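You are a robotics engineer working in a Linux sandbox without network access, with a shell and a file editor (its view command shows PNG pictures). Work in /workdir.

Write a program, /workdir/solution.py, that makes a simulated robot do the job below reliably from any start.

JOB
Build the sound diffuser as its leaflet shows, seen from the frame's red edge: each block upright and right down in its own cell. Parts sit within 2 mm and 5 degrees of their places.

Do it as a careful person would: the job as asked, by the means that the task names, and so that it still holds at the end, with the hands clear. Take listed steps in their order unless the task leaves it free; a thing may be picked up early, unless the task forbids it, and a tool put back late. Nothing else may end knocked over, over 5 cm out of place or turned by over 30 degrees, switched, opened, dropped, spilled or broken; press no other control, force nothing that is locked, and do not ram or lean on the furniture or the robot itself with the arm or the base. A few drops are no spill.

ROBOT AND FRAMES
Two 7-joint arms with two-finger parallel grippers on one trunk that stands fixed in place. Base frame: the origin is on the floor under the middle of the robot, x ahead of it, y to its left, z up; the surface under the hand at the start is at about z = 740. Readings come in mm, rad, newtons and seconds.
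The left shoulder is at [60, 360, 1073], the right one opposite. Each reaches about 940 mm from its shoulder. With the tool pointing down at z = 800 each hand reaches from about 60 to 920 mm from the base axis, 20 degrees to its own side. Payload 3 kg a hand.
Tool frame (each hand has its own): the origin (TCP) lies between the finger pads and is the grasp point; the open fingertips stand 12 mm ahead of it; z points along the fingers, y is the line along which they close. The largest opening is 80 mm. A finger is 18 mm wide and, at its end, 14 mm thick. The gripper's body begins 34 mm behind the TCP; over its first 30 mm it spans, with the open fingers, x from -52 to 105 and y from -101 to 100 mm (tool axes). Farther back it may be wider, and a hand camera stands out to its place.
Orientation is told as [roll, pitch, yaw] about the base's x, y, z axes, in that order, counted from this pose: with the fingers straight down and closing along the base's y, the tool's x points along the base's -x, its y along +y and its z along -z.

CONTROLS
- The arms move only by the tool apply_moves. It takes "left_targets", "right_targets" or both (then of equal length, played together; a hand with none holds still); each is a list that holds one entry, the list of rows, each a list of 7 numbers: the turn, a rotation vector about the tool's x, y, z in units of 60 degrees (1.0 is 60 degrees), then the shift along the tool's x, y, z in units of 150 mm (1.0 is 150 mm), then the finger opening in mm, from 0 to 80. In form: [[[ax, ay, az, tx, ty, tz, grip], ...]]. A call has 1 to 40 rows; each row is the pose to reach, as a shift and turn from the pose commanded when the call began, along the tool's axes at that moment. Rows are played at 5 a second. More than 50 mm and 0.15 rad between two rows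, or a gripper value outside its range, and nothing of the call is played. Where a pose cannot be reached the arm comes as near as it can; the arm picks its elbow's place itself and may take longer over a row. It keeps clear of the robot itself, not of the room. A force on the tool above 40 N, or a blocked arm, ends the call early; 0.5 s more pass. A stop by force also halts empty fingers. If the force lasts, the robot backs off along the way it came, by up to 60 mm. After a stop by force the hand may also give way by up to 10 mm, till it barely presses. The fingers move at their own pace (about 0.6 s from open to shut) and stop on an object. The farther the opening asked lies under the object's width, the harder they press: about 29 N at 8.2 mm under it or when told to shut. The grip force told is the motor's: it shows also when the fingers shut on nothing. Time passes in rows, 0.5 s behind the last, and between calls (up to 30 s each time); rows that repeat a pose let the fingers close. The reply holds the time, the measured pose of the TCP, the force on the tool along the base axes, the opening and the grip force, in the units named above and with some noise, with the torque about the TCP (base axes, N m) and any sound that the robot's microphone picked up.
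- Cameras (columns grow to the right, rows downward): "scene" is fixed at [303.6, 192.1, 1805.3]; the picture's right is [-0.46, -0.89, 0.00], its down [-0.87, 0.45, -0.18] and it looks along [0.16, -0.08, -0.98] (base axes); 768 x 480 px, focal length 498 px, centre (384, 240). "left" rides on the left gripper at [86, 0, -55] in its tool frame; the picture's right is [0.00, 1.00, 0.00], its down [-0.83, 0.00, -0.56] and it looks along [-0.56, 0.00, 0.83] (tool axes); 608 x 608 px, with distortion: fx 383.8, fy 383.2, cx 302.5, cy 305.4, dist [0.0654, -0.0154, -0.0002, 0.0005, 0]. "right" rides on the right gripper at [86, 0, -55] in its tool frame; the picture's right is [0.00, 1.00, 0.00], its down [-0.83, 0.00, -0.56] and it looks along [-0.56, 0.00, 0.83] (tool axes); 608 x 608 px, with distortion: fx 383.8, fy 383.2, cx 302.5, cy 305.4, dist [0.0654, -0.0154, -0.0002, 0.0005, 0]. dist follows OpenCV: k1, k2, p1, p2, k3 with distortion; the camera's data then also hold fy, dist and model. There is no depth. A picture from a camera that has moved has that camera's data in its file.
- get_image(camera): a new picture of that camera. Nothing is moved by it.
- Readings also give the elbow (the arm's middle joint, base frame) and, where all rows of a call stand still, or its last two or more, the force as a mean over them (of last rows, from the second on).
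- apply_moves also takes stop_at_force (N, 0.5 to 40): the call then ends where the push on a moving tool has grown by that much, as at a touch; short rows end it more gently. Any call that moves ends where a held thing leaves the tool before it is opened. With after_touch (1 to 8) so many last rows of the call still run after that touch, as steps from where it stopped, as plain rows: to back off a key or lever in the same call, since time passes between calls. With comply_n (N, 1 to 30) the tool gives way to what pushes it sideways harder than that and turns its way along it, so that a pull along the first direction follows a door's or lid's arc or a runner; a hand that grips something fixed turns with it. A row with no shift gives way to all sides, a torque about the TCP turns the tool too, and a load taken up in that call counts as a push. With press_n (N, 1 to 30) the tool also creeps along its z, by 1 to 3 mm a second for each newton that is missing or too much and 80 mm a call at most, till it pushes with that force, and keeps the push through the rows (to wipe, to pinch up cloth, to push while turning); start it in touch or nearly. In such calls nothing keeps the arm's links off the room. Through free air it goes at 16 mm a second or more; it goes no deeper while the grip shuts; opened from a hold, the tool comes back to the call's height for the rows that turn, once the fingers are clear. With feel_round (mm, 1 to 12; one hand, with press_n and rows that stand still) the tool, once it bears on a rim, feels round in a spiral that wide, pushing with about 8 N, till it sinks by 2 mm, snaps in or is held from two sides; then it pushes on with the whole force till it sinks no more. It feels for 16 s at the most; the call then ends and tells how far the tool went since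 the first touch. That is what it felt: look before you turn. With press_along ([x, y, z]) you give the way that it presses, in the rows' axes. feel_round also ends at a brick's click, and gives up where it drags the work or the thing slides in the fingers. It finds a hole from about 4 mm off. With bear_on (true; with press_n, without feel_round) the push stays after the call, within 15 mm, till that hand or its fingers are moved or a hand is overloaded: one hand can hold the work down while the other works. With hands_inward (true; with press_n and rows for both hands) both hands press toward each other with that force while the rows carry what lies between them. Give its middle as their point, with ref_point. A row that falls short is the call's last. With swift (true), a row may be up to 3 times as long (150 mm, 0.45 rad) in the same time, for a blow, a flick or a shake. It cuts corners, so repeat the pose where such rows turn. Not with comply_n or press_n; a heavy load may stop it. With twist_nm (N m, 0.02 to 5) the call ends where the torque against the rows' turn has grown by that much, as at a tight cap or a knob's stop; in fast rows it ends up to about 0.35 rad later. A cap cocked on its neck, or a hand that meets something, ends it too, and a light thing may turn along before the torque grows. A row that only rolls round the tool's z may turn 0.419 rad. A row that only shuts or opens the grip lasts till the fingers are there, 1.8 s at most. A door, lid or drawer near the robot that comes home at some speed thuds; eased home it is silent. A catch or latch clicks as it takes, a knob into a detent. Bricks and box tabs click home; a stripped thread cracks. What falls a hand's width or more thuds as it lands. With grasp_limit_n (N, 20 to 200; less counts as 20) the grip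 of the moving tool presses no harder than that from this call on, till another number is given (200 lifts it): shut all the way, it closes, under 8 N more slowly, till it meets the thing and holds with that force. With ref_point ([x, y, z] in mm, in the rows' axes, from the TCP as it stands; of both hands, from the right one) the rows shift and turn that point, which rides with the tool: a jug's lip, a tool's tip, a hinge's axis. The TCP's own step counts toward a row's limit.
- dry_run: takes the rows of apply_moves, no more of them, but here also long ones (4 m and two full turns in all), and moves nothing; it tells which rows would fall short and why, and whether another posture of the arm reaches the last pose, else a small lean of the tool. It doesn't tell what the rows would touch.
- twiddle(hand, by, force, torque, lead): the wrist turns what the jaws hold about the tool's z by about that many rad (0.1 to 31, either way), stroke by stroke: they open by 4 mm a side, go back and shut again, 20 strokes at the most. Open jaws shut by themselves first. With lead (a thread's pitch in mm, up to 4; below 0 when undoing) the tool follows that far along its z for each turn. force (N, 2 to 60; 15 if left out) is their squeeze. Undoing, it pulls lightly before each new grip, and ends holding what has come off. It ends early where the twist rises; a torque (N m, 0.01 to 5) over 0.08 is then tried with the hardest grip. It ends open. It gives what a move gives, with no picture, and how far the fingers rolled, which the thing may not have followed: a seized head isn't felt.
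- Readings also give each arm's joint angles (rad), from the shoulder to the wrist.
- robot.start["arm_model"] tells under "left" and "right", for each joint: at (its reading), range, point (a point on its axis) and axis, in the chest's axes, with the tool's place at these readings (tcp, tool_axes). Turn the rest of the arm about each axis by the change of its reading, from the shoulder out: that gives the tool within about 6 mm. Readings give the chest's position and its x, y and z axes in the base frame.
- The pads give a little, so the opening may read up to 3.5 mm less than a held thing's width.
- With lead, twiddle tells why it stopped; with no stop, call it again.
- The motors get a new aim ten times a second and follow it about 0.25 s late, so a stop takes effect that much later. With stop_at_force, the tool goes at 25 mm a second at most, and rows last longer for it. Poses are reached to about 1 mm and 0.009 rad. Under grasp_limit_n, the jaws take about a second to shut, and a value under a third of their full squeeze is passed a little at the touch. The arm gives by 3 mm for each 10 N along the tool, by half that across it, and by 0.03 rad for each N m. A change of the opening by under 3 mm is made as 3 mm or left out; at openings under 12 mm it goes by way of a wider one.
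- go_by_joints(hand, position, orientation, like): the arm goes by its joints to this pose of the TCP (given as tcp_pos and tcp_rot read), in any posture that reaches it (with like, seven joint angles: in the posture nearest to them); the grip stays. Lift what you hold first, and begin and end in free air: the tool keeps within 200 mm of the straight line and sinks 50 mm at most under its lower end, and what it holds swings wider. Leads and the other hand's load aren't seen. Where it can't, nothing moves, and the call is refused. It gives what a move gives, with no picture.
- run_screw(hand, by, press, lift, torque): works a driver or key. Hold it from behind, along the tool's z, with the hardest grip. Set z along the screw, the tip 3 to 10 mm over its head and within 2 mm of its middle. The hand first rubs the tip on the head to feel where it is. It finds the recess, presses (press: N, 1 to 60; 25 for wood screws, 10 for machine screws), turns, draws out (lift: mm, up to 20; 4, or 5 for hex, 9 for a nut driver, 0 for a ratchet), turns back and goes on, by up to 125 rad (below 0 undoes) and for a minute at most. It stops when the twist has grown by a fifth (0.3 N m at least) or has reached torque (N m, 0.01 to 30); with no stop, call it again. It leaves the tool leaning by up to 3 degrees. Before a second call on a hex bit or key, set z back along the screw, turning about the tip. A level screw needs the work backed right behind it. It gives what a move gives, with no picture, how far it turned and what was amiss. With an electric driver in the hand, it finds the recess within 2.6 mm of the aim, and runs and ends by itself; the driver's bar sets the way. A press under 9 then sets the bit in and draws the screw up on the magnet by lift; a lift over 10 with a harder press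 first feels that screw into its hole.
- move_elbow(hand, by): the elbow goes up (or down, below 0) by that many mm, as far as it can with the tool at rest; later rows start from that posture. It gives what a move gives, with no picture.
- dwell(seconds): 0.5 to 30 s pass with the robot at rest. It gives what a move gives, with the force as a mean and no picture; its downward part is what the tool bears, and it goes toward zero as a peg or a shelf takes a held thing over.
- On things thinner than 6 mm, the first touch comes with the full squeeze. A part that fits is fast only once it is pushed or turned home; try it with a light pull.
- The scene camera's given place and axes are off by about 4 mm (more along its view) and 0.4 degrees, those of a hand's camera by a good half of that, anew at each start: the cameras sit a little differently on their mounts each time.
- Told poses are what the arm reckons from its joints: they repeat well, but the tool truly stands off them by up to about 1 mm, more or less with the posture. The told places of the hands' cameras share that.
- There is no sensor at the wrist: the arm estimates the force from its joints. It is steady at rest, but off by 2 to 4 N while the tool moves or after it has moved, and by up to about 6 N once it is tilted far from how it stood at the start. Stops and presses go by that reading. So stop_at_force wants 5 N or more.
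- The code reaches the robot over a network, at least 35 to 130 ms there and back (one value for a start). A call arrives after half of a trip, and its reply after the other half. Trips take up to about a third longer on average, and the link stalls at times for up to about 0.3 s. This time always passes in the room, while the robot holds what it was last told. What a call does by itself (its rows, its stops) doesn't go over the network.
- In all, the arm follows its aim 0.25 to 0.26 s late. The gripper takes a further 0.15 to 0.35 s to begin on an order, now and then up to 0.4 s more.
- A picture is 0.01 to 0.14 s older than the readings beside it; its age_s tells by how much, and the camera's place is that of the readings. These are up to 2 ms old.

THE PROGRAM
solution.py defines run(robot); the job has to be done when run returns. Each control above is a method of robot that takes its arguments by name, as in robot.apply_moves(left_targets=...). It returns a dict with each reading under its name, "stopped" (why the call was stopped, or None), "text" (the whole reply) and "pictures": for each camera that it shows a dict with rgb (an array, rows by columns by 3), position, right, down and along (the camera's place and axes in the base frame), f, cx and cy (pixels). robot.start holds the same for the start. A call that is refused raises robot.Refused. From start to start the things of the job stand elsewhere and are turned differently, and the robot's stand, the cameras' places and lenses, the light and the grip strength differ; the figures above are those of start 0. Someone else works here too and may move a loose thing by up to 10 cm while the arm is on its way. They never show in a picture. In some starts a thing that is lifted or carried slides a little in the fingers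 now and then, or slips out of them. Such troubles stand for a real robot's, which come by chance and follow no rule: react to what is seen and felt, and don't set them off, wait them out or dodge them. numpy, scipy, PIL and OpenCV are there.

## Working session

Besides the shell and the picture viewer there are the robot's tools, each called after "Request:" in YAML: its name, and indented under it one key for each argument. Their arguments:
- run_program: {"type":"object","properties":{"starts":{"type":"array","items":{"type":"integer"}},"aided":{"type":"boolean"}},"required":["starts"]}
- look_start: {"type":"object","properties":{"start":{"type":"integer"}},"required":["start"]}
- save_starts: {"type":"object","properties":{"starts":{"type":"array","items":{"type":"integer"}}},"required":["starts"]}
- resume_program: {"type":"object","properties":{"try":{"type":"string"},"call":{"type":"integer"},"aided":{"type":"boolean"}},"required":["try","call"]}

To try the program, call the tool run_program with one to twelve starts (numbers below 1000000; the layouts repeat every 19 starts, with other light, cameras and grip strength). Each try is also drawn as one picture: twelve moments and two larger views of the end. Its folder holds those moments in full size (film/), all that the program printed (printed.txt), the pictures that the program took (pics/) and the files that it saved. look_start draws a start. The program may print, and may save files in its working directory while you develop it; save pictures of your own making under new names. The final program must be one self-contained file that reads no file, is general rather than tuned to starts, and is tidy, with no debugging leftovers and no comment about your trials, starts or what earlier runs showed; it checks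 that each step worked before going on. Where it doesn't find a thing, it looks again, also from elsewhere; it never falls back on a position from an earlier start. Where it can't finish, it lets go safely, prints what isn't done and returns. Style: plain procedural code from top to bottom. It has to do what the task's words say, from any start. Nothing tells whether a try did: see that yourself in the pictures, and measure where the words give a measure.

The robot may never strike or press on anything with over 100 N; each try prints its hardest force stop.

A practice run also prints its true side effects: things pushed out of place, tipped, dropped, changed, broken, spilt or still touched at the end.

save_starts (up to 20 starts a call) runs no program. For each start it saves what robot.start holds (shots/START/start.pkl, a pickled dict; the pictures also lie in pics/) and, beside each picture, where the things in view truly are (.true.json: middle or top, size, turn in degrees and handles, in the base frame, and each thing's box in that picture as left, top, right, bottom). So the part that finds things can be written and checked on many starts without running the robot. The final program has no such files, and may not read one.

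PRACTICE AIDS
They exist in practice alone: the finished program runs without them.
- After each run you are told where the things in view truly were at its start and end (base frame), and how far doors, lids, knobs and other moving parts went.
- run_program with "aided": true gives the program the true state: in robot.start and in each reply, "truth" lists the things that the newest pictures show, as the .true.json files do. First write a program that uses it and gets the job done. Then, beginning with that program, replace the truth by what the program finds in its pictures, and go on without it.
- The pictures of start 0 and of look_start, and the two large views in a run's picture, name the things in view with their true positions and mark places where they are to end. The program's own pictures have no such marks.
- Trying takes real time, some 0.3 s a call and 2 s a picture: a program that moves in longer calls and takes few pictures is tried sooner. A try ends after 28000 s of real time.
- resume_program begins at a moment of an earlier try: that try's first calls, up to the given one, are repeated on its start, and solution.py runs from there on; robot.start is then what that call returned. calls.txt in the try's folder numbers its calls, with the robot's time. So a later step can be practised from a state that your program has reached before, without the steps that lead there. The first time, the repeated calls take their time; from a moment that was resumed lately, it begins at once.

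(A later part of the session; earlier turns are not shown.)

```bash
cd /workdir; grep -E "^(right|left) \[" runs/004_start0/printed.txt | sed 's/np.float64//g' | cut -c1-230; python3 -c "
import pickle,cv2,numpy as np
P=pickle.load(open('runs/004_start0/pics.pkl','rb'))
ims=[p[1]['rgb'][:,:,::-1] for p in P]; print(len(ims))
cv2.imwrite('tmp/a.png',np.vstack([np.hstack([ims[i] for i in r]) for r in ([1,3,5],[12,14,15])]))
"
```

```text
left [480, 480, 1080] [0, 0, 0] err [-0.6 -0.4  0.3] [ 0.    -0.002  0.002] None 1.4 [1.0, -1.6, -1.2] 80.1 0.2 0.42
right [386, -228, 900] [0, 0, 0] err [-0.3 -0.4 -0.1] [ 0.    -0.002  0.   ] None 3.6 [0.3, -0.7, -0.3] 54.9 0.0 0.63
right [386, -228, 800] [0, 0, 0] err [-0.5  0.3 -0.1] [0.    0.    0.002] None 5.1 [0.4, 0.1, 0.4] 54.9 0.0 0.42
right [386, -228, 782] [0, 0, 0] err [0.3 0.  0.3] [0.    0.    0.002] None 6.7 [0.5, -0.4, -0.4] 54.9 0.0 0.6
right [386, -228, 782] [0, 0, 0] err [0.3 0.  0.2] [ 0.     0.    -0.005] None 8.4 [0.5, 0.0, 0.5] 37.4 28.3 0.75
right [386, -228, 900] [0, 0, 0] err [-0.3  0.2  0.1] [ 0.     0.    -0.005] None 9.9 [0.4, -1.9, -0.8] 37.4 29.1 0.89
right [472.70000000000005, -51.15, 900] [0, 0, 0] err [-0.8  0.4 -1. ] [0.002 0.    0.002] None 11.8 [-0.3, -0.8, -0.2] 37.4 29.2 1.0
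right [522.7, -51.15, 812] [0, 0, 0] err [ 0.3 -0.6 -0.1] [0.    0.    0.004] None 13.2 [0.2, 0.2, -1.3] 37.1 28.1 0.87
right [522.7, -51.15, 812] [0, 0, 0] err [-0.1  0.5 -0.2] [0.    0.    0.002] None 14.2 [-0.3, 0.0, -1.2] 37.1 28.4 0.42
right [522.7, -51.15, 812] [0, 0, 0] err [-0.1  0.   0. ] [ 0.     0.    -0.007] None 15.2 [-0.4, 0.4, -0.9] 37.1 28.5 0.43
right [522.7, -51.15, 812] [0, 0, 0] err [-0.2  0.   1.1] [0.    0.    0.004] None 16.2 [-0.4, -1.0, -0.8] 37.1 29.0 0.43
right [522.7, -51.15, 812] [0, 0, 0] err [0.  0.  0.1] [0.    0.    0.004] None 17.2 [-1.1, -0.9, -0.1] 37.1 28.5 0.4
right [523.0, -51.449999999999996, 812] [0, 0, 0] err [ 0.5 -0.2 -1.1] [ 0.     0.    -0.005] None 18.4 [0.0, -0.3, 0.1] 37.1 28.4 0.42
right [523.3000000000001, -51.75, 812] [0, 0, 0] err [0.1 0.4 0.3] [0.    0.    0.003] None 19.4 [0.4, -0.1, 0.1] 37.1 28.0 0.37
right [523.6, -52.05, 812] [0, 0, 0] err [-0.5 -0.2  0.3] [0.    0.    0.003] None 20.4 [0.5, 0.9, -0.9] 37.1 28.6 0.43
right [523.3000000000001, -51.75, 812] [0, 0, 0] err [ 0.2  0.  -0.1] [ 0.     0.    -0.005] None 21.4 [-0.3, 0.2, -0.4] 37.1 28.4 0.45
right [523.0, -51.449999999999996, 812] [0, 0, 0] err [ 0.4 -0.4 -0.1] [0.    0.    0.003] None 22.4 [-0.1, -0.1, 0.5] 37.1 28.6 0.41
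right [522.7, -51.15, 812] [0, 0, 0] err [-0.7 -0.1 -0.4] [ 0.     0.    -0.007] None 23.4 [0.0, -1.8, -0.3] 37.1 28.4 0.63
right [522.7, -51.15, 807] [0, 0, 0] err [ 0.6 -0.2  1.1] [ 0.002 -0.001  0.002] None 26.0 [1.1, 0.4, -0.2] 37.1 28.2 0.56
right [522.7, -51.15, 790] [0, 0, 0] err [0.5 0.6 6.3] [0.    0.    0.002] stopped in row 7 (right hand): the force on the tool changed by as much as was asked; the commanded pose now lies on the row's line, as far along as the to
right [(523.2), (-50.5), (796.3)] [0, 0, 0] err [ 0.  -0.1  0. ] [0.    0.    0.002] None 29.4 [0.4, -1.2, 0.4] 50.0 0.0 0.64
right [(523.2), (-50.5), 900] [0, 0, 0] err [-0.6  0.4 -0.3] [0.    0.    0.002] None 30.9 [-0.2, -0.6, -1.0] 60.2 0.1 0.45
right [550, -228, 950] [0, 0, 0] err [-0.6 -0.9  1.5] [ 0.     0.    -0.003] None 32.8 [0.4, -0.4, -0.4] 55.3 0.0 0.58
right [611, -228, 900] [0, 0, 0] err [ 0.8  0.4 -1.2] [-0.002  0.002 -0.003] None 34.3 [-0.2, 0.0, -1.0] 55.3 0.0 0.43
right [611, -228, 862] [0, 0, 0] err [-0.8  0.   0.5] [-0.002  0.002  0.006] None 36.6 [0.2, -0.5, 0.7] 55.3 0.1 0.9
right [611, -228, 862] [0, 0, 0] err [0.6 0.4 0.3] [-0.004  0.002 -0.005] None 38.1 [0.2, 0.2, -0.2] 37.8 28.9 0.81
right [611, -228, 1000] [0, 0, 0] err [-0.9 -0.8 -0.3] [ 0.005 -0.002  0.005] None 39.9 [-0.5, 0.0, -1.4] 37.8 29.6 1.01
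right [565, -93.45, 1000] [0, 0, 0] err [0.7 0.  0. ] [ 0.003 -0.003  0.002] None 41.6 [-0.8, -0.5, -1.1] 37.8 28.9 0.96
right [565, -93.45, 900] [0, 0, 0] err [-0.8 -0.3 -0.6] [-0.004  0.    -0.007] None 43.1 [-0.2, -0.2, -0.5] 37.8 28.9 0.86
right [565, -93.45, 900] [0, 0, 0] err [ 0.6 -0.   0.2] [-0.004  0.     0.002] None 44.1 [0.1, -0.9, -1.2] 37.8 29.1 0.57
right [565, -93.45, 900] [0, 0, 0] err [-0.1  0.2  0.1] [0.007 0.003 0.002] None 45.1 [0.1, -0.4, -0.4] 37.8 29.1 0.52
right [565, -93.45, 900] [0, 0, 0] err [-0.2  0.2 -0.2] [-0.004  0.     0.002] None 46.1 [0.1, 0.0, -0.3] 37.8 28.5 0.76
right [565, -93.45, 870] [0, 0, 0] err [ 0.2 -0.5  1.6] [ 0.    -0.003 -0.005] stopped in row 11 (right hand): the force on the tool changed by as much as was asked; the commanded pose now lies on the row's line, as far along as t
right [(567.5), (-93.2), (870.6)] [0, 0, 0] err [ 0.2 -1.2 -3.2] [ 0.002 -0.002  0.002] None 69.4 [0.2, -1.1, 0.7] 49.7 0.1 1.0
right [(567.5), (-93.2), 950] [0, 0, 0] err [-0.2 -0.1  0.6] [-0.005 -0.003  0.004] None 70.9 [0.1, -0.3, -1.2] 59.8 0.0 0.41
19
```

View /workdir/tmp/a.png

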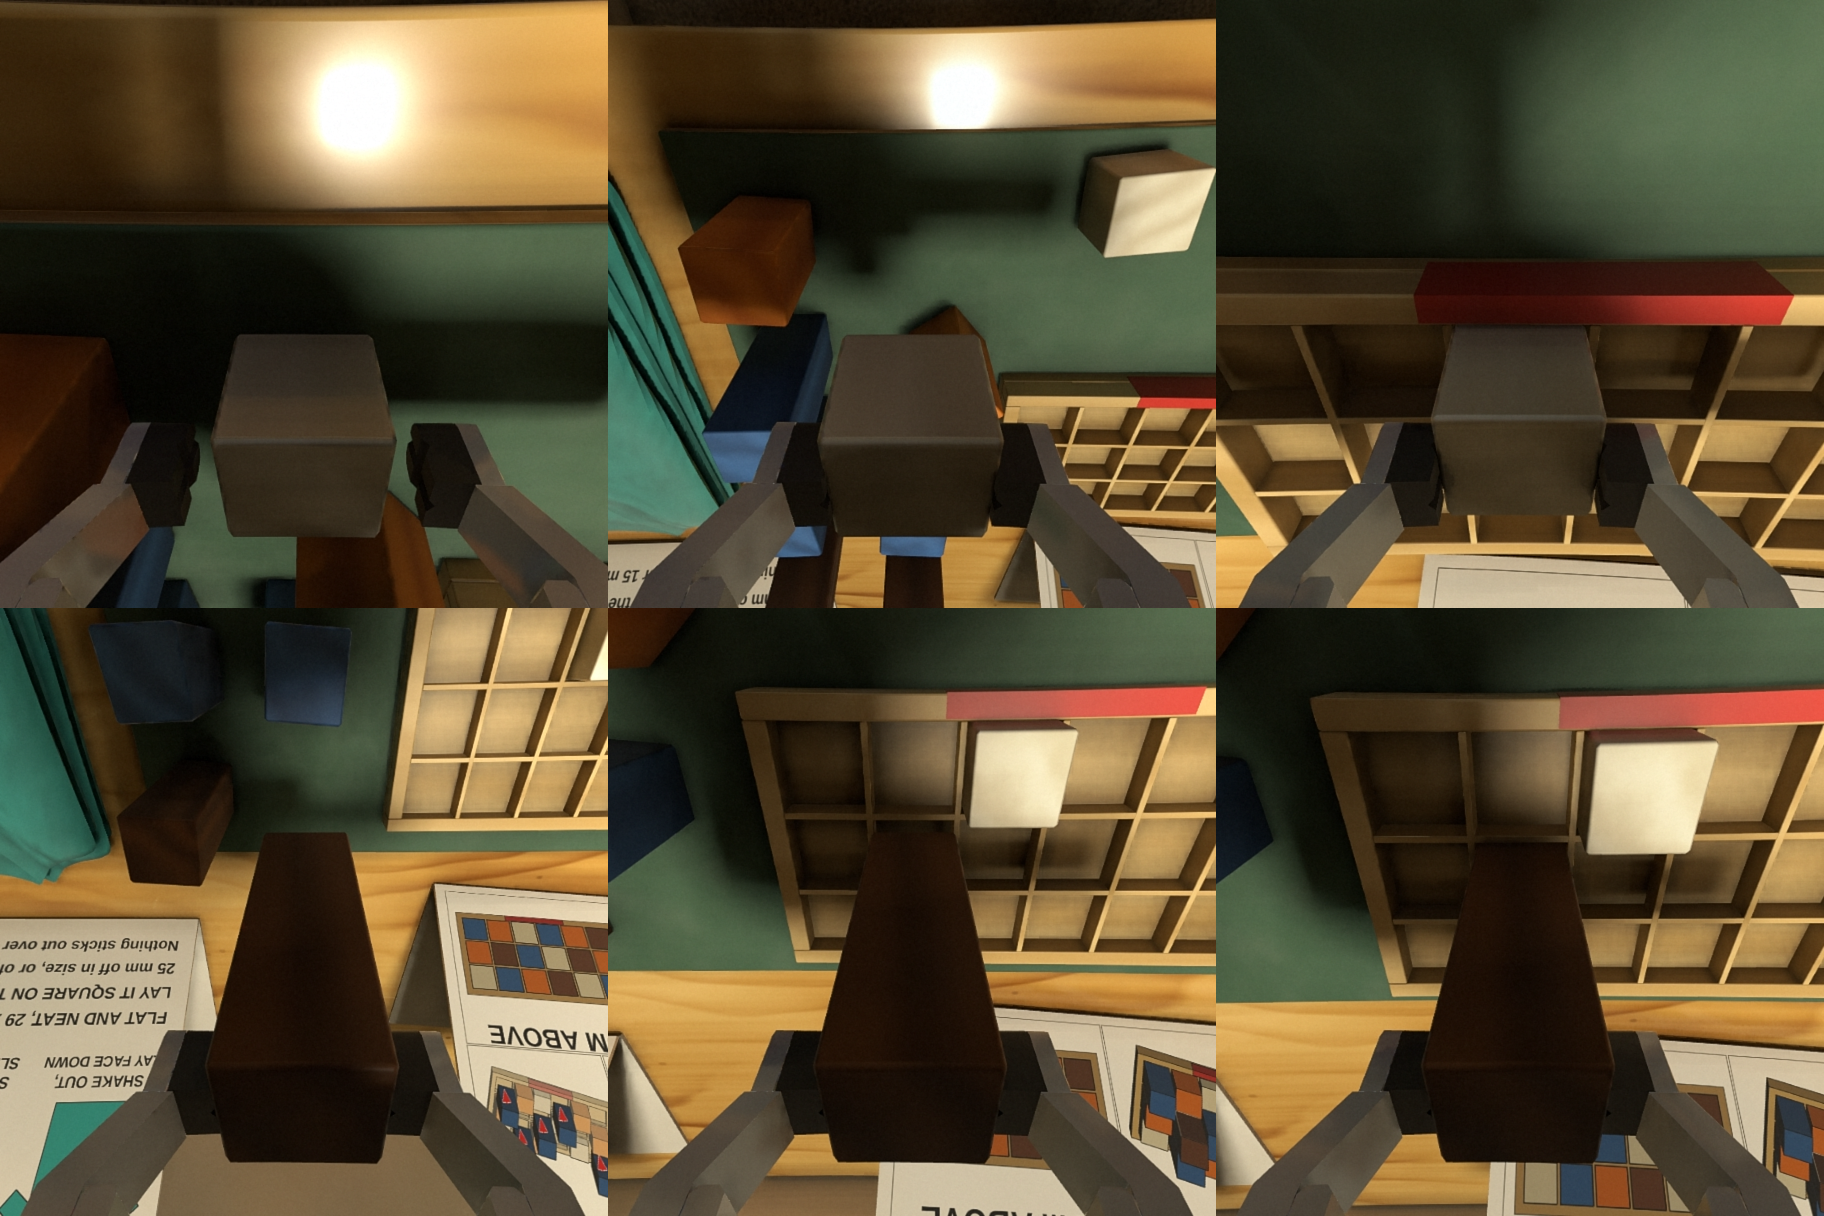

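```bash
cd /workdir; mkdir -p src; cat > src/a_base.py <<'E'
"""Builds the sound diffuser: reads the leaflet's plan and sets each block into its cell.

Lengths are in mm. A pose is a 4 x 4 matrix in the base frame. A block's own z is its long axis.
The frame's own x points away from its red edge, and its origin is the middle of its top.
"""
import itertools

import cv2
import numpy as np
from scipy.spatial.transform import Rotation

# The parts. The colours stand in the order of the leaflet's steps.
HEIGHT = {"white": 36.0, "orange": 64.0, "blue": 92.0, "brown": 120.0}
SIDE, BEVEL = 38.0, 1.0
ROWS, COLUMNS = 3, 6
PITCH, DIVIDER, RIM, CELL_DEPTH = 42.25, 3.0, 10.0, 13.0
FRAME_HALF = np.array([ROWS, COLUMNS]) * PITCH / 2 - DIVIDER / 2 + RIM
CELLS = list(itertools.product(range(ROWS), range(COLUMNS)))
TABLE_Z, MAT_THICKNESS, FRAME_HEIGHT = 740.0, 10.0, 22.0

# The robot.
HANDS = {"right": -1, "left": 1}
TOOL_DOWN = np.diag([-1.0, 1.0, -1.0])
WRIST_BACK, WRIST_OFFSET, FULL_STRETCH = 207.0, 88.0, 700.0
OPEN, SHUT = 80.0, 0.0
UP = np.array([0.0, 0.0, 1.0])


# ---------------------------------------------------------------- geometry

def pose(position=(0, 0, 0), rotation=np.eye(3)):
    matrix = np.eye(4)
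    matrix[:3, :3], matrix[:3, 3] = rotation, position
    return matrix


def turn(axes, degrees):
    return Rotation.from_euler(axes, degrees, degrees=True).as_matrix()


def nudge(step):
    """The pose for a shift step[:3] and a rotation vector step[3:]."""
    return pose(step[:3], cv2.Rodrigues(np.array(step[3:], float))[0])


def shifted(matrix, offset):
    return pose(matrix[:3, 3] + offset, matrix[:3, :3])


def apply(matrix, points):
    return np.asarray(points) @ matrix[:3, :3].T + matrix[:3, 3]


def unit(vectors):
    return vectors / (np.linalg.norm(vectors, axis=-1, keepdims=True) + 1e-12)


def angle_between(first, second):
    return np.degrees(Rotation.from_matrix(first[:3, :3].T @ second[:3, :3]).magnitude())


def heading(vector):
    return np.degrees(np.arctan2(vector[1], vector[0]))


def cell_middle(cell):
    return np.array([(cell[0] - (ROWS - 1) / 2) * PITCH, (cell[1] - (COLUMNS - 1) / 2) * PITCH, 0.0])


def solve(residuals, start, robust_count, scale=0.5, rounds=2):
    """Gauss-Newton; the first robust_count residuals count less where they lie far out."""
    x = np.array(start, float)
    for _ in range(rounds):
        error = residuals(x)
        jacobian = np.stack([(residuals(x + 1e-4 * e) - error) / 1e-4 for e in np.eye(len(x))], 1)
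        weight, step = np.ones(len(error)), np.zeros(len(x))
        for k in (4, 2, 1, 1, 1):
            left = (error + jacobian @ step)[:robust_count]
            weight[:robust_count] = 1 / (1 + (left / (k * scale)) ** 2)
            step = -np.linalg.solve(jacobian.T @ (jacobian * weight[:, None]), jacobian.T @ (weight * error))
        x += step
    return x


# ---------------------------------------------------------------- moving

def tool_pose(job, hand):
    reading = job["reading"]
    rotation = Rotation.from_euler("xyz", reading[hand + "_tcp_rot"]).as_matrix() @ TOOL_DOWN
    return pose(reading[hand + "_tcp_pos"], rotation)


def stretch(job, hand, tool):
    """How far the wrist has to be from the shoulder for this pose of the tool."""
    axis = tool[:3, 2]
    reach = tool[:3, 3] - WRIST_BACK * axis - job["shoulder"][hand]
    along = reach @ axis
    return np.hypot(np.linalg.norm(reach - along * axis) - WRIST_OFFSET, along)


def rows_through(start, goals, grip, step):
    """Rows for apply_moves that lead from start through the goals along straight lines."""
    rows, last = [], np.eye(4)
    for goal in goals:
        goal = np.linalg.inv(start) @ goal
        shift = goal[:3, 3] - last[:3, 3]
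        swing = Rotation.from_matrix(last[:3, :3].T @ goal[:3, :3]).as_rotvec()
        count = int(max(np.linalg.norm(shift) / step, np.linalg.norm(swing) / 0.13)) + 1
        for share in np.arange(1, count + 1) / count:
            rotation = Rotation.from_matrix(last[:3, :3]) * Rotation.from_rotvec(share * swing)
            position = last[:3, 3] + share * shift
            rows.append([*map(float, rotation.as_rotvec() / (np.pi / 3)), *map(float, position / 150), float(grip)])
        last = goal
    return rows


def move(job, hand, goals, step=40.0, **options):
    """Moves the tool through the goals. Tells whether it arrived without a stop."""
    start = job["aim"][hand]
    rows = rows_through(start, goals, job["grip"][hand], step)
    if len(rows) > 39:
        halfway = start @ nudge(np.r_[np.multiply(rows[30][3:6], 150), np.multiply(rows[30][:3], np.pi / 3)])
        parts = [goals[:1], goals[1:]] if len(goals) > 1 else [[halfway], goals]
        return all(move(job, hand, part, step, **options) for part in parts)
    job["reading"] = job["robot"].apply_moves(**{hand + "_targets": [rows + rows[-1:]]}, **options)
    tool = tool_pose(job, hand)
    arrived = (not job["reading"]["stopped"] and np.linalg.norm(tool[:3, 3] - goals[-1][:3, 3]) < 4
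               and angle_between(tool, goals[-1]) < 2)
    job["aim"][hand] = goals[-1] if arrived else tool
    return arrived


def set_grip(job, hand, opening):
    job["grip"][hand] = opening
    job["reading"] = job["robot"].apply_moves(**{hand + "_targets": [[[0, 0, 0, 0, 0, 0, float(opening)]]]})
    return job["reading"][hand + "_grip_width"]


def park(job, hand):
    move(job, hand, [pose([330, HANDS[hand] * 450, 1090], TOOL_DOWN)])


def view_pose(job, hand, target, distance, pitch, yaw):
    """The tool's pose from which the camera sees the target above the fingers, drawn in to the arm's reach."""
    rotation = turn("yz", [pitch, yaw]) @ TOOL_DOWN
    sight = turn("y", -23) @ UP
    tool = pose(target - rotation @ (job["mount"][hand][:3, 3] + distance * sight), rotation)
    while stretch(job, hand, tool) > FULL_STRETCH - 20:
        tool = shifted(tool, 10 * unit((job["shoulder"][hand] - tool[:3, 3]) * [1, 1, 0]))
    return tool


# ---------------------------------------------------------------- pictures

def camera_pose(picture):
    return pose(picture["position"], np.c_[picture["right"], picture["down"], picture["along"]])


def take_view(job, hand):
    picture = job["robot"].get_image(camera=hand)["pictures"][hand]
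    return make_view(picture, hand, tool_pose(job, hand), job["mount"][hand], job["reading"][hand + "_grip_width"])


def make_view(picture, hand, tool, mount, opening):
    rgb = picture["rgb"].astype(np.float32)
    return {"hand": hand, "tool": tool, "camera": tool @ mount, "rgb": rgb, "opening": opening,
            "log": np.log(cv2.GaussianBlur(rgb, (0, 0), 0.7) + 12),
            "lens": np.array([[picture["f"], 0, picture["cx"]], [0, picture.get("fy", picture["f"]), picture["cy"]], [0, 0, 1]]),
            "distortion": np.array(picture.get("dist", np.zeros(5)), float)}


def project(view, points, camera=None):
    camera = view["camera"] if camera is None else camera
    local = (points - camera[:3, 3]) @ camera[:3, :3]
    depth = np.maximum(local[..., 2], 1.0)
    x, y = np.clip(local[..., 0] / depth, -1.5, 1.5), np.clip(local[..., 1] / depth, -1.5, 1.5)
    k1, k2, p1, p2, k3 = view["distortion"]
    r2 = x * x + y * y
    gain = 1 + r2 * (k1 + r2 * (k2 + r2 * k3))
    lens = view["lens"]
    return np.stack([lens[0, 0] * (x * gain + 2 * p1 * x * y + p2 * (r2 + 2 * x * x)) + lens[0, 2],
                     lens[1, 1] * (y * gain + 2 * p2 * x * y + p1 * (r2 + 2 * y * y)) + lens[1, 2]], -1)


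def sample(image, pixels):
    """The image's values at an array of (column, row) places; zero outside."""
    flat = np.asarray(pixels, np.float32).reshape(-1, 2)
    padded = np.pad(flat, ((0, 1024 - len(flat) % 1024), (0, 0))).reshape(-1, 1024, 2)
    values = cv2.remap(image, padded, None, cv2.INTER_LINEAR)
    return values.reshape(-1, *image.shape[2:])[:len(flat)].reshape(pixels.shape[:-1] + image.shape[2:])


def plane_grid(low, high, z, step):
    x, y = np.meshgrid(np.arange(low[0], high[0], step), np.arange(low[1], high[1], step), indexing="ij")
    return np.stack([x, y, np.full_like(x, z)], -1)
E
cat > src/b_frame.py <<'E'


# ---------------------------------------------------------------- the frame

def spot_frame(view):
    """The frame's rough pose from one picture, by matching its lattice seen from above; or None."""
    step = 1.5
    under = view["camera"][:2, 3]
    grid = plane_grid(under - [300, 480], under + [480, 480], TABLE_Z + MAT_THICKNESS + FRAME_HEIGHT, step)
    top = sample(view["log"][..., 0].copy(), project(view, grid))
    ridges = np.clip(top - cv2.GaussianBlur(top, (0, 0), 2.0), -0.15, 0.15)
    patch = plane_grid((-165, -165), (165.1, 165.1), 0.0, step)
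    best = (0, None, None)
    for yaw in range(-90, 90, 2):
        local = np.abs(patch @ turn("z", yaw))[..., :2]
        from_divider = np.abs((local - [0.5 * PITCH * (ROWS % 2), 0.5 * PITCH * (COLUMNS % 2)] + PITCH / 2) % PITCH - PITCH / 2)
        wood = ((from_divider < DIVIDER / 2 + 0.3) | (local > FRAME_HALF - RIM)).any(-1) & (local < FRAME_HALF).all(-1)
        wood = cv2.GaussianBlur(wood.astype(np.float32), (0, 0), 0.7)
        template = wood - cv2.GaussianBlur(wood, (0, 0), 2.0)
        match = cv2.filter2D(ridges, -1, template / np.abs(template).sum(), borderType=cv2.BORDER_CONSTANT)
        if match.max() > best[0]:
            best = (match.max(), grid[np.unravel_index(match.argmax(), match.shape)], yaw)
    strength, middle, yaw = best
    if strength < 0.03:
        return None
    frames = [pose(middle, turn("z", yaw + flip)) for flip in (0, 180)]
    strip = np.array([[RIM / 2 - FRAME_HALF[0], y, 0] for y in range(-40, 41, 4)])
    colours = [sample(view["log"], project(view, apply(frame, strip))) for frame in frames]
    redness = [np.median(colour[:, 0] - colour[:, 1]) for colour in colours]
    print("DBG frame", strength, middle, yaw, redness)
    return frames[int(np.argmax(redness))] if abs(redness[0] - redness[1]) > 0.2 else None
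E
cat > dev/t3.py <<'E'
import sys,pickle,time; sys.path.insert(0,'dev')
exec(open('src/a_base.py').read()+open('src/b_frame.py').read())
for i in range(19):
    d=pickle.load(open(f'shots/{i}/start.pkl','rb')); p=d['pictures']['right']
    t=time.time(); v=make_view(p,'right',camera_pose(p),np.eye(4),80); F=spot_frame(v); print(i,None if F is None else (F[:3,3],heading(F[:,0])),round(time.time()-t,1))
E
python3 dev/t3.py
```

```text
DBG frame 0.045903873 [567.8 -28.5 772. ] 0 [np.float32(0.0), np.float32(0.2152729)]
0 (array([567.8, -28.5, 772. ]), np.float64(180.0)) 1.1
DBG frame 0.09065928 [ 663.4 -175.9  772. ] 0 [np.float32(1.0461788), np.float32(0.2535634)]
1 (array([ 663.4, -175.9,  772. ]), np.float64(0.0)) 1.0
DBG frame 0.08507696 [517.3 -33.1 772. ] 0 [np.float32(0.83226776), np.float32(0.26864243)]
2 (array([517.3, -33.1, 772. ]), np.float64(0.0)) 1.0
DBG frame 0.09867486 [617.8 -76.8 772. ] 0 [np.float32(0.7196908), np.float32(0.25441504)]
3 (array([617.8, -76.8, 772. ]), np.float64(0.0)) 1.0
DBG frame 0.06645957 [ 569.2 -177.6  772. ] 0 [np.float32(0.0), np.float32(0.28038216)]
4 (array([ 569.2, -177.6,  772. ]), np.float64(180.0)) 1.0
DBG frame 0.08588677 [ 565.8 -179.2  772. ] 0 [np.float32(0.8656821), np.float32(0.2418499)]
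5 (array([ 565.8, -179.2,  772. ]), np.float64(0.0)) 1.1
DBG frame 0.09132788 [ 516.4 -181.8  772. ] 0 [np.float32(0.85807824), np.float32(0.2800064)]
6 (array([ 516.4, -181.8,  772. ]), np.float64(0.0)) 1.1
DBG frame 0.057113204 [ 565.4 -129.5  772. ] 0 [np.float32(0.0), np.float32(0.24919367)]
7 (array([ 565.4, -129.5,  772. ]), np.float64(180.0)) 1.0
DBG frame 0.09092394 [ 615.7 -130.2  772. ] 0 [np.float32(0.81078863), np.float32(0.265131)]
8 (array([ 615.7, -130.2,  772. ]), np.float64(0.0)) 1.0
DBG frame 0.078475855 [ 663.2 -131.9  772. ] 0 [np.float32(0.9563098), np.float32(0.26781368)]
9 (array([ 663.2, -131.9,  772. ]), np.float64(0.0)) 1.0
DBG frame 0.08676353 [515.5 -31.7 772. ] 0 [np.float32(0.747653), np.float32(0.31583643)]
10 (array([515.5, -31.7, 772. ]), np.float64(0.0)) 1.0
DBG frame 0.08787178 [ 664.  -129.4  772. ] 0 [np.float32(0.89123154), np.float32(0.23657465)]
11 (array([ 664. , -129.4,  772. ]), np.float64(0.0)) 1.0
DBG frame 0.09454047 [663.8 -81.5 772. ] 0 [np.float32(0.78549385), np.float32(0.21967745)]
12 (array([663.8, -81.5, 772. ]), np.float64(0.0)) 1.0
DBG frame 0.08433136 [ 612.4 -132.9  772. ] 0 [np.float32(0.83626175), np.float32(0.25951862)]
13 (array([ 612.4, -132.9,  772. ]), np.float64(0.0)) 1.0
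DBG frame 0.09475068 [568.6 -77.1 772. ] 0 [np.float32(0.7883754), np.float32(0.25185966)]
14 (array([568.6, -77.1, 772. ]), np.float64(0.0)) 1.1
DBG frame 0.0853053 [614.8 -80.  772. ] 0 [np.float32(0.869153), np.float32(0.22435713)]
15 (array([614.8, -80. , 772. ]), np.float64(0.0)) 1.0
DBG frame 0.05883504 [513.6 -77.6 772. ] 0 [np.float32(0.0), np.float32(0.23902273)]
16 (array([513.6, -77.6, 772. ]), np.float64(180.0)) 1.0
DBG frame 0.09464348 [667.8 -81.1 772. ] 0 [np.float32(0.7849717), np.float32(0.18541765)]
17 (array([667.8, -81.1, 772. ]), np.float64(0.0)) 1.1
DBG frame 0.090058334 [512.9 -27.9 772. ] 0 [np.float32(0.690855), np.float32(0.19445896)]
18 (array([512.9, -27.9, 772. ]), np.float64(0.0)) 1.1
```

```bash
cd /workdir; python3 - <<'E'
s=open('src/a_base.py').read()
s=s.replace('''    rgb = picture["rgb"].astype(np.float32)
    return {"hand": hand, "tool": tool, "camera": tool @ mount, "rgb": rgb, "opening": opening,
            "log": np.log(cv2.GaussianBlur(rgb, (0, 0), 0.7) + 12),
''','''    rgb = cv2.GaussianBlur(picture["rgb"].astype(np.float32), (0, 0), 0.7)
    return {"hand": hand, "tool": tool, "camera": tool @ mount, "opening": opening,
            "rgb": rgb, "log": np.log(rgb + 12), "level": cv2.GaussianBlur(rgb, (0, 0), 4) + 12,
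''')
s+='''

def finger_boxes(tool, opening):
    """Each finger as two boxes (pose, half size): its tip and its thicker root."""
    return [(tool @ pose([0, side * (opening / 2 + y), z]), np.array(half)) for side in (-1, 1)
            for y, z, half in ((7.0, 2.0, (9.0, 7.0, 10.0)), (15.0, -27.0, (10.5, 12.0, 19.0)))]


def hidden(view, points, boxes, margin=1.5):
    """Which points lie outside the picture, or behind the fingers or one of the boxes."""
    pixels = project(view, points)
    unseen = ((pixels < 4) | (pixels > np.array(view["rgb"].shape[1::-1]) - 5)).any(-1)
    fingers = [(box, half + 2.5) for box, half in finger_boxes(view["tool"], view["opening"])]
    for box, half in fingers + list(boxes):
        inverse = np.linalg.inv(box)
        eye = apply(inverse, view["camera"][:3, 3])
        ray = apply(inverse, points) - eye + 1e-9
        first, second = (-half - margin - eye) / ray, (half + margin - eye) / ray
        enter, leave = np.minimum(first, second).max(-1), np.maximum(first, second).min(-1)
        unseen |= (enter < leave) & (enter < 1) & (leave > 0)
    return unseen


def find_edges(view, points, along, reach, outward=None):
    """Looks across each model edge for the picture's edge: its pixel, its normal and its strength.

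    With outward given, only edges that grow darker that way count.
    """
    pixels = project(view, points)
    tangent = unit(project(view, points + along) - pixels)
    normal = tangent[:, ::-1] * [-1, 1]
    if outward is not None:
        normal *= np.sign(((project(view, points + outward) - pixels) * normal).sum(1))[:, None]
    offsets = np.arange(-reach - 1, reach + 1.1, 0.5)
    line = pixels[:, None] + offsets[None, :, None] * normal[:, None]
    profile = sum(sample(view["rgb"], line + k * tangent[:, None]) for k in (-3, -1.5, 0, 1.5, 3)) / 5
    slope = (profile[:, :-4] - profile[:, 4:]) / (sample(view["level"], line[:, 2:-2]) + 1)
    contrast = np.sqrt((slope ** 2).mean(-1)) if outward is None else slope[..., 0]
    before, middle, after = contrast[:, :-2], contrast[:, 1:-1], contrast[:, 2:]
    peaks = np.where((middle >= before) & (middle > after), middle, 0)
    nearness = 1 / (1 + (offsets[3:-3] / reach) ** 2)
    best = np.arange(len(points)), (np.minimum(peaks, 0.1 + 0.3 * peaks) * nearness).argmax(1)
    vertex = 0.25 * (before[best] - after[best]) / np.minimum(before[best] - 2 * middle[best] + after[best], -1e-6)
    return pixels + (offsets[3:-3][best[1]] + np.clip(vertex, -0.5, 0.5))[:, None] * normal, normal, peaks[best]
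'''
open('src/a_base.py','w').write(s)
s=open('src/b_frame.py').read()
s=s.replace('''    print("DBG frame", strength, middle, yaw, redness)
    return frames[int(np.argmax(redness))] if abs(redness[0] - redness[1]) > 0.2 else None
''','''    return frames[int(np.argmax(redness))] if max(redness) > 0.5 and max(redness) > min(redness) + 0.15 else None


def frame_edges():
    """Points on the edges of the frame's top, with the edges' directions and their darker sides."""
    edges = []
    for outward in np.array([[1.0, 0, 0], [-1, 0, 0], [0, 1, 0], [0, -1, 0]]):
        along = np.cross(UP, outward)
        half = np.r_[FRAME_HALF, 0]
        edges += [(outward * half + share * along * half, along, outward) for share in np.linspace(-0.95, 0.95, 24)]
        edges += [(cell_middle(cell) + (outward + share * along) * (PITCH - DIVIDER) / 2, along, -outward)
                  for cell in CELLS for share in (-0.55, 0, 0.55)]
    return [np.array(column) for column in zip(*edges)]


def match_frame(view, frame, boxes, reach):
    """The frame's edges that the view shows: own points, pixels, normals; and how many were looked for."""
    own, along, outward = frame_edges()
    points, rotation = apply(frame, own), frame[:3, :3]
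    pixels, normals, strength = find_edges(view, points, along @ rotation.T, reach, outward @ rotation.T)
    in_sight = ~hidden(view, points, boxes)
    keep = in_sight & (strength > 0.08)
    return own[keep], pixels[keep], normals[keep], in_sight.sum()


def calibrate(views, frame, mount):
    """Fits the frame's pose and the camera's mount to several views. Also gives the share of edges that fit."""
    spread = np.r_[[50, 50, 3, 0.002, 0.002, 1], [3] * 3, [0.007] * 3, ([0.3] * 3 + [0.001] * 3) * len(views)]
    x = np.zeros(len(spread))

    def camera(x, k):
        return views[k]["tool"] @ nudge(x[12 + 6 * k:18 + 6 * k]) @ mount @ nudge(x[6:12])

    def residuals(x):
        placed = frame @ nudge(x[:6])
        return np.concatenate([((project(views[k], apply(placed, own), camera(x, k)) - pixels) * normals).sum(1)
                               for k, (own, pixels, normals, _) in enumerate(matches)] + [x / spread])

    for reach in (10, 7, 4, 2.5, 2):
        matches = [match_frame({**view, "camera": camera(x, k)}, frame @ nudge(x[:6]), [], reach) for k, view in enumerate(views)]
        count = sum(len(match[0]) for match in matches)
        x = solve(residuals, x, count, max(0.4, reach / 5), rounds=1)
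    share = (np.abs(residuals(x)[:count]) < 1).sum() / max(sum(match[3] for match in matches), 1)
    return frame @ nudge(x[:6]), mount @ nudge(x[6:12]), share
''')
open('src/b_frame.py','w').write(s)
E
cat > dev/collect.py <<'E'

def run(robot):
    import pickle
    job={"robot":robot,"reading":robot.start}
    chest=np.array(robot.start["chest position"])
    job["shoulder"]={h:chest+robot.start["arm_model"][h]["point"][0] for h in HANDS}
    job["aim"]={h:tool_pose(job,h) for h in HANDS}; job["grip"]={h:OPEN for h in HANDS}
    job["mount"]={h:np.linalg.inv(tool_pose(job,h))@camera_pose(robot.start["pictures"][h]) for h in HANDS}
    out={'mount0':dict(job['mount']),'pics':[]}
    def look(h,tool,tag):
        ok=move(job,h,[tool]); r=robot.get_image(camera=h); p=r["pictures"][h]
        out['pics'].append((tag,h,p,tool_pose(job,h),r.get('truth')))
        if not ok: print('not reached',tag,h,tool[:3,3],job['reading']['text'][-300:])
        return make_view(p,h,tool_pose(job,h),job['mount'][h],80)
    park(job,'left')
    v=look('right',view_pose(job,'right',np.array([560,-110,770.]),380,12,0),'over')
    F=spot_frame(v)
    for h,s in HANDS.items():
        views=[look(h,view_pose(job,h,apply(F,[0,s*y,0]),d,p,s*-yaw),'cal') for y,d,p,yaw in ((20,250,20,0),(40,230,5,50),(20,250,8,-25),(30,240,-8,10))]
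        F2,M,share=calibrate(views,F,job['mount'][h])
        print(h,F2[:3,3].round(2),Rotation.from_matrix(F2[:3,:3]).as_rotvec(degrees=True).round(2),M[:3,3].round(2),round(share,2))
        job['mount'][h]=M; out[h]=(F2,M)
        if h=='right': look(h,view_pose(job,h,apply(F,[150,-30,20]),270,-8,0),'leaf')
        for x,y,p in ((-80,90,15),(-150,220,23),(-20,290,12)):
            look(h,view_pose(job,h,apply(F,[x,s*y,-22]),400,p,0),'survey')
        park(job,h)
    pickle.dump(out,open('pics.pkl','wb'))
E
cat src/a_base.py src/b_frame.py dev/collect.py > solution.py
```

```text
(no output)
```

Request:
run_program:
  starts: [0,1]
  aided: true

```text
start 0: the program ran to its end; ended at 43 s after 35 calls; force stops 0; side effects: none; picture: runs/005_start0/film.png
truly, at the start (base frame, mm): white diffuser block middle [392.0, 38.0, 768.0], turned 67.0 degrees; white diffuser block middle [366.0, -120.0, 768.0], turned -175.0 degrees; white diffuser block middle [301.0, 287.0, 759.0], turned 81.0 degrees; white diffuser block middle [386.0, -228.0, 768.0], turned -90.0 degrees; orange diffuser block middle [386.0, 168.0, 782.0], turned -87.0 degrees; orange diffuser block middle [386.0, -302.0, 782.0], turned -93.0 degrees; orange diffuser block middle [461.0, 242.0, 782.0], turned -90.0 degrees; orange diffuser block middle [462.0, -205.0, 782.0], turned 127.0 degrees; orange diffuser block middle [461.0, 168.0, 782.0], turned -94.0 degrees; blue diffuser block middle [461.0, -302.0, 796.0], turned -90.0 degrees; blue diffuser block middle [536.0, 242.0, 796.0], turned -87.0 degrees; blue diffuser block middle [536.0, -228.0, 796.0], turned -94.0 degrees; blue diffuser block middle [536.0, 168.0, 796.0], turned -90.0 degrees; blue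 diffuser block middle [536.0, -302.0, 796.0], turned -87.0 degrees; brown diffuser block middle [611.0, 242.0, 810.0], turned -94.0 degrees; brown diffuser block middle [611.0, -228.0, 810.0], turned -90.0 degrees
truly, at the end (base frame, mm): white diffuser block middle [392.0, 38.0, 768.0], turned 67.0 degrees; white diffuser block middle [366.0, -120.0, 768.0], turned -175.0 degrees; white diffuser block middle [301.0, 287.0, 759.0], turned 81.0 degrees; white diffuser block middle [386.0, -228.0, 768.0], turned -90.0 degrees; orange diffuser block middle [386.0, 168.0, 782.0], turned -87.0 degrees; orange diffuser block middle [386.0, -302.0, 782.0], turned -93.0 degrees; orange diffuser block middle [461.0, 242.0, 782.0], turned -90.0 degrees; orange diffuser block middle [462.0, -205.0, 782.0], turned 127.0 degrees; orange diffuser block middle [461.0, 168.0, 782.0], turned -94.0 degrees; blue diffuser block middle [461.0, -302.0, 796.0], turned -90.0 degrees; blue diffuser block middle [536.0, 242.0, 796.0], turned -87.0 degrees; blue diffuser block middle [536.0, -228.0, 796.0], turned -94.0 degrees; blue diffuser block middle [536.0, 168.0, 796.0], turned -90.0 degrees; blue diffuser block middle [536.0, -302.0, 796.0], turned -87.0 degrees; brown diffuser block middle [611.0, 242.0, 810.0], turned -94.0 degrees; brown diffuser block middle [611.0, -228.0, 810.0], turned -90.0 degrees
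right [565.92 -29.45 772.61] [ 0.03 -0.06  0.14] [ 84.75   0.4  -53.11] 0.96
left [566.3  -29.44 772.56] [0.   0.01 0.  ] [ 86.48   2.17 -56.52] 0.96

start 1: the program ran to its end; ended at 46 s after 35 calls; force stops 0; side effects: none; picture: runs/005_start1/film.png
truly, at the start (base frame, mm): white diffuser block middle [480.0, -100.0, 768.0], turned -59.0 degrees; white diffuser block middle [486.0, -295.0, 768.0], turned -87.0 degrees; white diffuser block middle [458.0, 135.0, 768.0], turned -146.0 degrees; white diffuser block middle [486.0, -378.0, 768.0], turned -90.0 degrees; orange diffuser block middle [486.0, 18.0, 782.0], turned -87.0 degrees; orange diffuser block middle [496.0, -464.0, 782.0], turned -74.0 degrees; orange diffuser block middle [581.0, 136.0, 782.0], turned 178.0 degrees; orange diffuser block middle [561.0, -378.0, 782.0], turned -87.0 degrees; orange diffuser block middle [561.0, 18.0, 782.0], turned -94.0 degrees; blue diffuser block middle [561.0, -452.0, 796.0], turned -90.0 degrees; blue diffuser block middle [636.0, 92.0, 796.0], turned -87.0 degrees; blue diffuser block middle [636.0, -378.0, 796.0], turned -94.0 degrees; blue diffuser block middle [636.0, 18.0, 796.0], turned -90.0 degrees; blue diffuser block middle [636.0, -452.0, 796.0], turned -87.0 degrees; brown diffuser block middle [711.0, 92.0, 810.0], turned -94.0 degrees; brown diffuser block middle [711.0, -378.0, 810.0], turned -90.0 degrees
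truly, at the end (base frame, mm): white diffuser block middle [480.0, -100.0, 768.0], turned -59.0 degrees; white diffuser block middle [486.0, -295.0, 768.0], turned -87.0 degrees; white diffuser block middle [458.0, 135.0, 768.0], turned -146.0 degrees; white diffuser block middle [486.0, -378.0, 768.0], turned -90.0 degrees; orange diffuser block middle [486.0, 18.0, 782.0], turned -87.0 degrees; orange diffuser block middle [496.0, -464.0, 782.0], turned -74.0 degrees; orange diffuser block middle [581.0, 136.0, 782.0], turned 178.0 degrees; orange diffuser block middle [561.0, -378.0, 782.0], turned -87.0 degrees; orange diffuser block middle [561.0, 18.0, 782.0], turned -94.0 degrees; blue diffuser block middle [561.0, -452.0, 796.0], turned -90.0 degrees; blue diffuser block middle [636.0, 92.0, 796.0], turned -87.0 degrees; blue diffuser block middle [636.0, -378.0, 796.0], turned -94.0 degrees; blue diffuser block middle [636.0, 18.0, 796.0], turned -90.0 degrees; blue diffuser block middle [636.0, -452.0, 796.0], turned -87.0 degrees; brown diffuser block middle [711.0, 92.0, 810.0], turned -94.0 degrees; brown diffuser block middle [711.0, -378.0, 810.0], turned -90.0 degrees
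right [ 665.91 -179.49  773.07] [ 0.03 -0.02  0.22] [ 84.38  -2.39 -56.74] 0.95
left [ 666.42 -179.67  772.73] [ 0.03 -0.01  0.02] [ 85.35  -1.34 -56.22] 0.94
```

Request:
run_program:
  starts: [9,13,7]
  aided: true

```text
start 9: the program ran to its end; ended at 43 s after 35 calls; force stops 0; side effects: none; picture: runs/006_start9/film.png
truly, at the start (base frame, mm): white diffuser block middle [489.0, -72.0, 768.0], turned -80.0 degrees; white diffuser block middle [461.0, -262.0, 768.0], turned -58.0 degrees; white diffuser block middle [422.0, 161.0, 763.0], turned 180.0 degrees; white diffuser block middle [486.0, -328.0, 768.0], turned -90.0 degrees; orange diffuser block middle [486.0, 68.0, 782.0], turned -87.0 degrees; orange diffuser block middle [440.0, -415.0, 782.0], turned -26.0 degrees; orange diffuser block middle [561.0, 142.0, 782.0], turned -90.0 degrees; orange diffuser block middle [561.0, -328.0, 782.0], turned -87.0 degrees; orange diffuser block middle [561.0, 68.0, 782.0], turned -94.0 degrees; blue diffuser block middle [561.0, -402.0, 796.0], turned -90.0 degrees; blue diffuser block middle [636.0, 142.0, 796.0], turned -87.0 degrees; blue diffuser block middle [636.0, -328.0, 796.0], turned -94.0 degrees; blue diffuser block middle [636.0, 68.0, 796.0], turned -90.0 degrees; blue diffuser block middle [636.0, -402.0, 796.0], turned -87.0 degrees; brown diffuser block middle [711.0, 142.0, 810.0], turned -94.0 degrees; brown diffuser block middle [711.0, -328.0, 810.0], turned -90.0 degrees
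truly, at the end (base frame, mm): white diffuser block middle [489.0, -72.0, 768.0], turned -80.0 degrees; white diffuser block middle [461.0, -262.0, 768.0], turned -58.0 degrees; white diffuser block middle [422.0, 161.0, 763.0], turned 180.0 degrees; white diffuser block middle [486.0, -328.0, 768.0], turned -90.0 degrees; orange diffuser block middle [486.0, 68.0, 782.0], turned -87.0 degrees; orange diffuser block middle [440.0, -415.0, 782.0], turned -26.0 degrees; orange diffuser block middle [561.0, 142.0, 782.0], turned -90.0 degrees; orange diffuser block middle [561.0, -328.0, 782.0], turned -87.0 degrees; orange diffuser block middle [561.0, 68.0, 782.0], turned -94.0 degrees; blue diffuser block middle [561.0, -402.0, 796.0], turned -90.0 degrees; blue diffuser block middle [636.0, 142.0, 796.0], turned -87.0 degrees; blue diffuser block middle [636.0, -328.0, 796.0], turned -94.0 degrees; blue diffuser block middle [636.0, 68.0, 796.0], turned -90.0 degrees; blue diffuser block middle [636.0, -402.0, 796.0], turned -87.0 degrees; brown diffuser block middle [711.0, 142.0, 810.0], turned -94.0 degrees; brown diffuser block middle [711.0, -328.0, 810.0], turned -90.0 degrees
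right [ 665.93 -130.16  772.16] [-0.03 -0.01  0.02] [ 88.23   0.14 -59.27] 0.96
left [ 667.09 -130.32  772.1 ] [ 0.01 -0.1  -0.18] [ 87.28   1.7  -53.97] 0.96

start 13: the program ran to its end; ended at 44 s after 35 calls; force stops 0; side effects: none; picture: runs/006_start13/film.png
truly, at the start (base frame, mm): white diffuser block middle [447.0, -23.0, 768.0], turned -75.0 degrees; white diffuser block middle [450.0, -187.0, 768.0], turned 114.0 degrees; white diffuser block middle [436.0, 142.0, 768.0], turned -93.0 degrees; white diffuser block middle [436.0, -328.0, 768.0], turned -90.0 degrees; orange diffuser block middle [436.0, 68.0, 782.0], turned -87.0 degrees; orange diffuser block middle [436.0, -402.0, 782.0], turned -93.0 degrees; orange diffuser block middle [511.0, 142.0, 782.0], turned -90.0 degrees; orange diffuser block middle [507.0, -295.0, 782.0], turned -97.0 degrees; orange diffuser block middle [511.0, 68.0, 782.0], turned -94.0 degrees; blue diffuser block middle [511.0, -402.0, 796.0], turned -90.0 degrees; blue diffuser block middle [586.0, 142.0, 796.0], turned -87.0 degrees; blue diffuser block middle [586.0, -328.0, 796.0], turned -94.0 degrees; blue diffuser block middle [586.0, 68.0, 796.0], turned -90.0 degrees; blue diffuser block middle [586.0, -402.0, 796.0], turned -87.0 degrees; brown diffuser block middle [661.0, 142.0, 810.0], turned -94.0 degrees; brown diffuser block middle [661.0, -303.0, 810.0], turned 163.0 degrees
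truly, at the end (base frame, mm): white diffuser block middle [447.0, -23.0, 768.0], turned -75.0 degrees; white diffuser block middle [450.0, -187.0, 768.0], turned 114.0 degrees; white diffuser block middle [436.0, 142.0, 768.0], turned -93.0 degrees; white diffuser block middle [436.0, -328.0, 768.0], turned -90.0 degrees; orange diffuser block middle [436.0, 68.0, 782.0], turned -87.0 degrees; orange diffuser block middle [436.0, -402.0, 782.0], turned -93.0 degrees; orange diffuser block middle [511.0, 142.0, 782.0], turned -90.0 degrees; orange diffuser block middle [507.0, -295.0, 782.0], turned -97.0 degrees; orange diffuser block middle [511.0, 68.0, 782.0], turned -94.0 degrees; blue diffuser block middle [511.0, -402.0, 796.0], turned -90.0 degrees; blue diffuser block middle [586.0, 142.0, 796.0], turned -87.0 degrees; blue diffuser block middle [586.0, -328.0, 796.0], turned -94.0 degrees; blue diffuser block middle [586.0, 68.0, 796.0], turned -90.0 degrees; blue diffuser block middle [586.0, -402.0, 796.0], turned -87.0 degrees; brown diffuser block middle [661.0, 142.0, 810.0], turned -94.0 degrees; brown diffuser block middle [661.0, -303.0, 810.0], turned 163.0 degrees
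right [ 615.91 -129.57  771.83] [-0.   -0.04  0.12] [ 84.09   0.84 -56.57] 0.95
left [ 615.63 -130.45  773.05] [-0.03  0.02 -0.11] [ 86.21  -0.09 -54.83] 0.97

start 7: the program ran to its end; ended at 41 s after 35 calls; force stops 0; side effects: none; picture: runs/006_start7/film.png
truly, at the start (base frame, mm): white diffuser block middle [386.0, -15.0, 768.0], turned -90.0 degrees; white diffuser block middle [386.0, -245.0, 768.0], turned -87.0 degrees; white diffuser block middle [365.0, 154.0, 768.0], turned -116.0 degrees; white diffuser block middle [386.0, -328.0, 768.0], turned -90.0 degrees; orange diffuser block middle [386.0, 68.0, 782.0], turned -87.0 degrees; orange diffuser block middle [355.0, -412.0, 782.0], turned -127.0 degrees; orange diffuser block middle [461.0, 142.0, 782.0], turned -90.0 degrees; orange diffuser block middle [450.0, -305.0, 782.0], turned -45.0 degrees; orange diffuser block middle [461.0, 68.0, 782.0], turned -94.0 degrees; blue diffuser block middle [461.0, -402.0, 796.0], turned -90.0 degrees; blue diffuser block middle [536.0, 142.0, 796.0], turned -87.0 degrees; blue diffuser block middle [536.0, -328.0, 796.0], turned -94.0 degrees; blue diffuser block middle [533.0, 51.0, 796.0], turned 83.0 degrees; blue diffuser block middle [536.0, -402.0, 796.0], turned -87.0 degrees; brown diffuser block middle [611.0, 142.0, 810.0], turned -94.0 degrees; brown diffuser block middle [611.0, -328.0, 810.0], turned -90.0 degrees
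truly, at the end (base frame, mm): white diffuser block middle [386.0, -15.0, 768.0], turned -90.0 degrees; white diffuser block middle [386.0, -245.0, 768.0], turned -87.0 degrees; white diffuser block middle [365.0, 154.0, 768.0], turned -116.0 degrees; white diffuser block middle [386.0, -328.0, 768.0], turned -90.0 degrees; orange diffuser block middle [386.0, 68.0, 782.0], turned -87.0 degrees; orange diffuser block middle [355.0, -412.0, 782.0], turned -127.0 degrees; orange diffuser block middle [461.0, 142.0, 782.0], turned -90.0 degrees; orange diffuser block middle [450.0, -305.0, 782.0], turned -45.0 degrees; orange diffuser block middle [461.0, 68.0, 782.0], turned -94.0 degrees; blue diffuser block middle [461.0, -402.0, 796.0], turned -90.0 degrees; blue diffuser block middle [536.0, 142.0, 796.0], turned -87.0 degrees; blue diffuser block middle [536.0, -328.0, 796.0], turned -94.0 degrees; blue diffuser block middle [533.0, 51.0, 796.0], turned 83.0 degrees; blue diffuser block middle [536.0, -402.0, 796.0], turned -87.0 degrees; brown diffuser block middle [611.0, 142.0, 810.0], turned -94.0 degrees; brown diffuser block middle [611.0, -328.0, 810.0], turned -90.0 degrees
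right [ 566.16 -129.43  772.84] [ 0.01 -0.05 -0.02] [ 84.85   0.65 -52.24] 0.96
left [ 566.2  -129.73  772.14] [ 0.   -0.04 -0.03] [ 84.52   2.15 -56.07] 0.95
```

```bash
cd /workdir; python3 -c "
import pickle,cv2,numpy as np,glob
P=pickle.load(open(glob.glob('runs/*_start9/pics.pkl')[0],'rb'))['pics']
ims=[p[2]['rgb'][:,:,::-1] for p in P if p[0]=='survey']
cv2.imwrite('tmp/a.png',np.vstack([np.hstack(ims[j*3:j*3+3]) for j in range(2)]))
"
```

```text
(no output)
```

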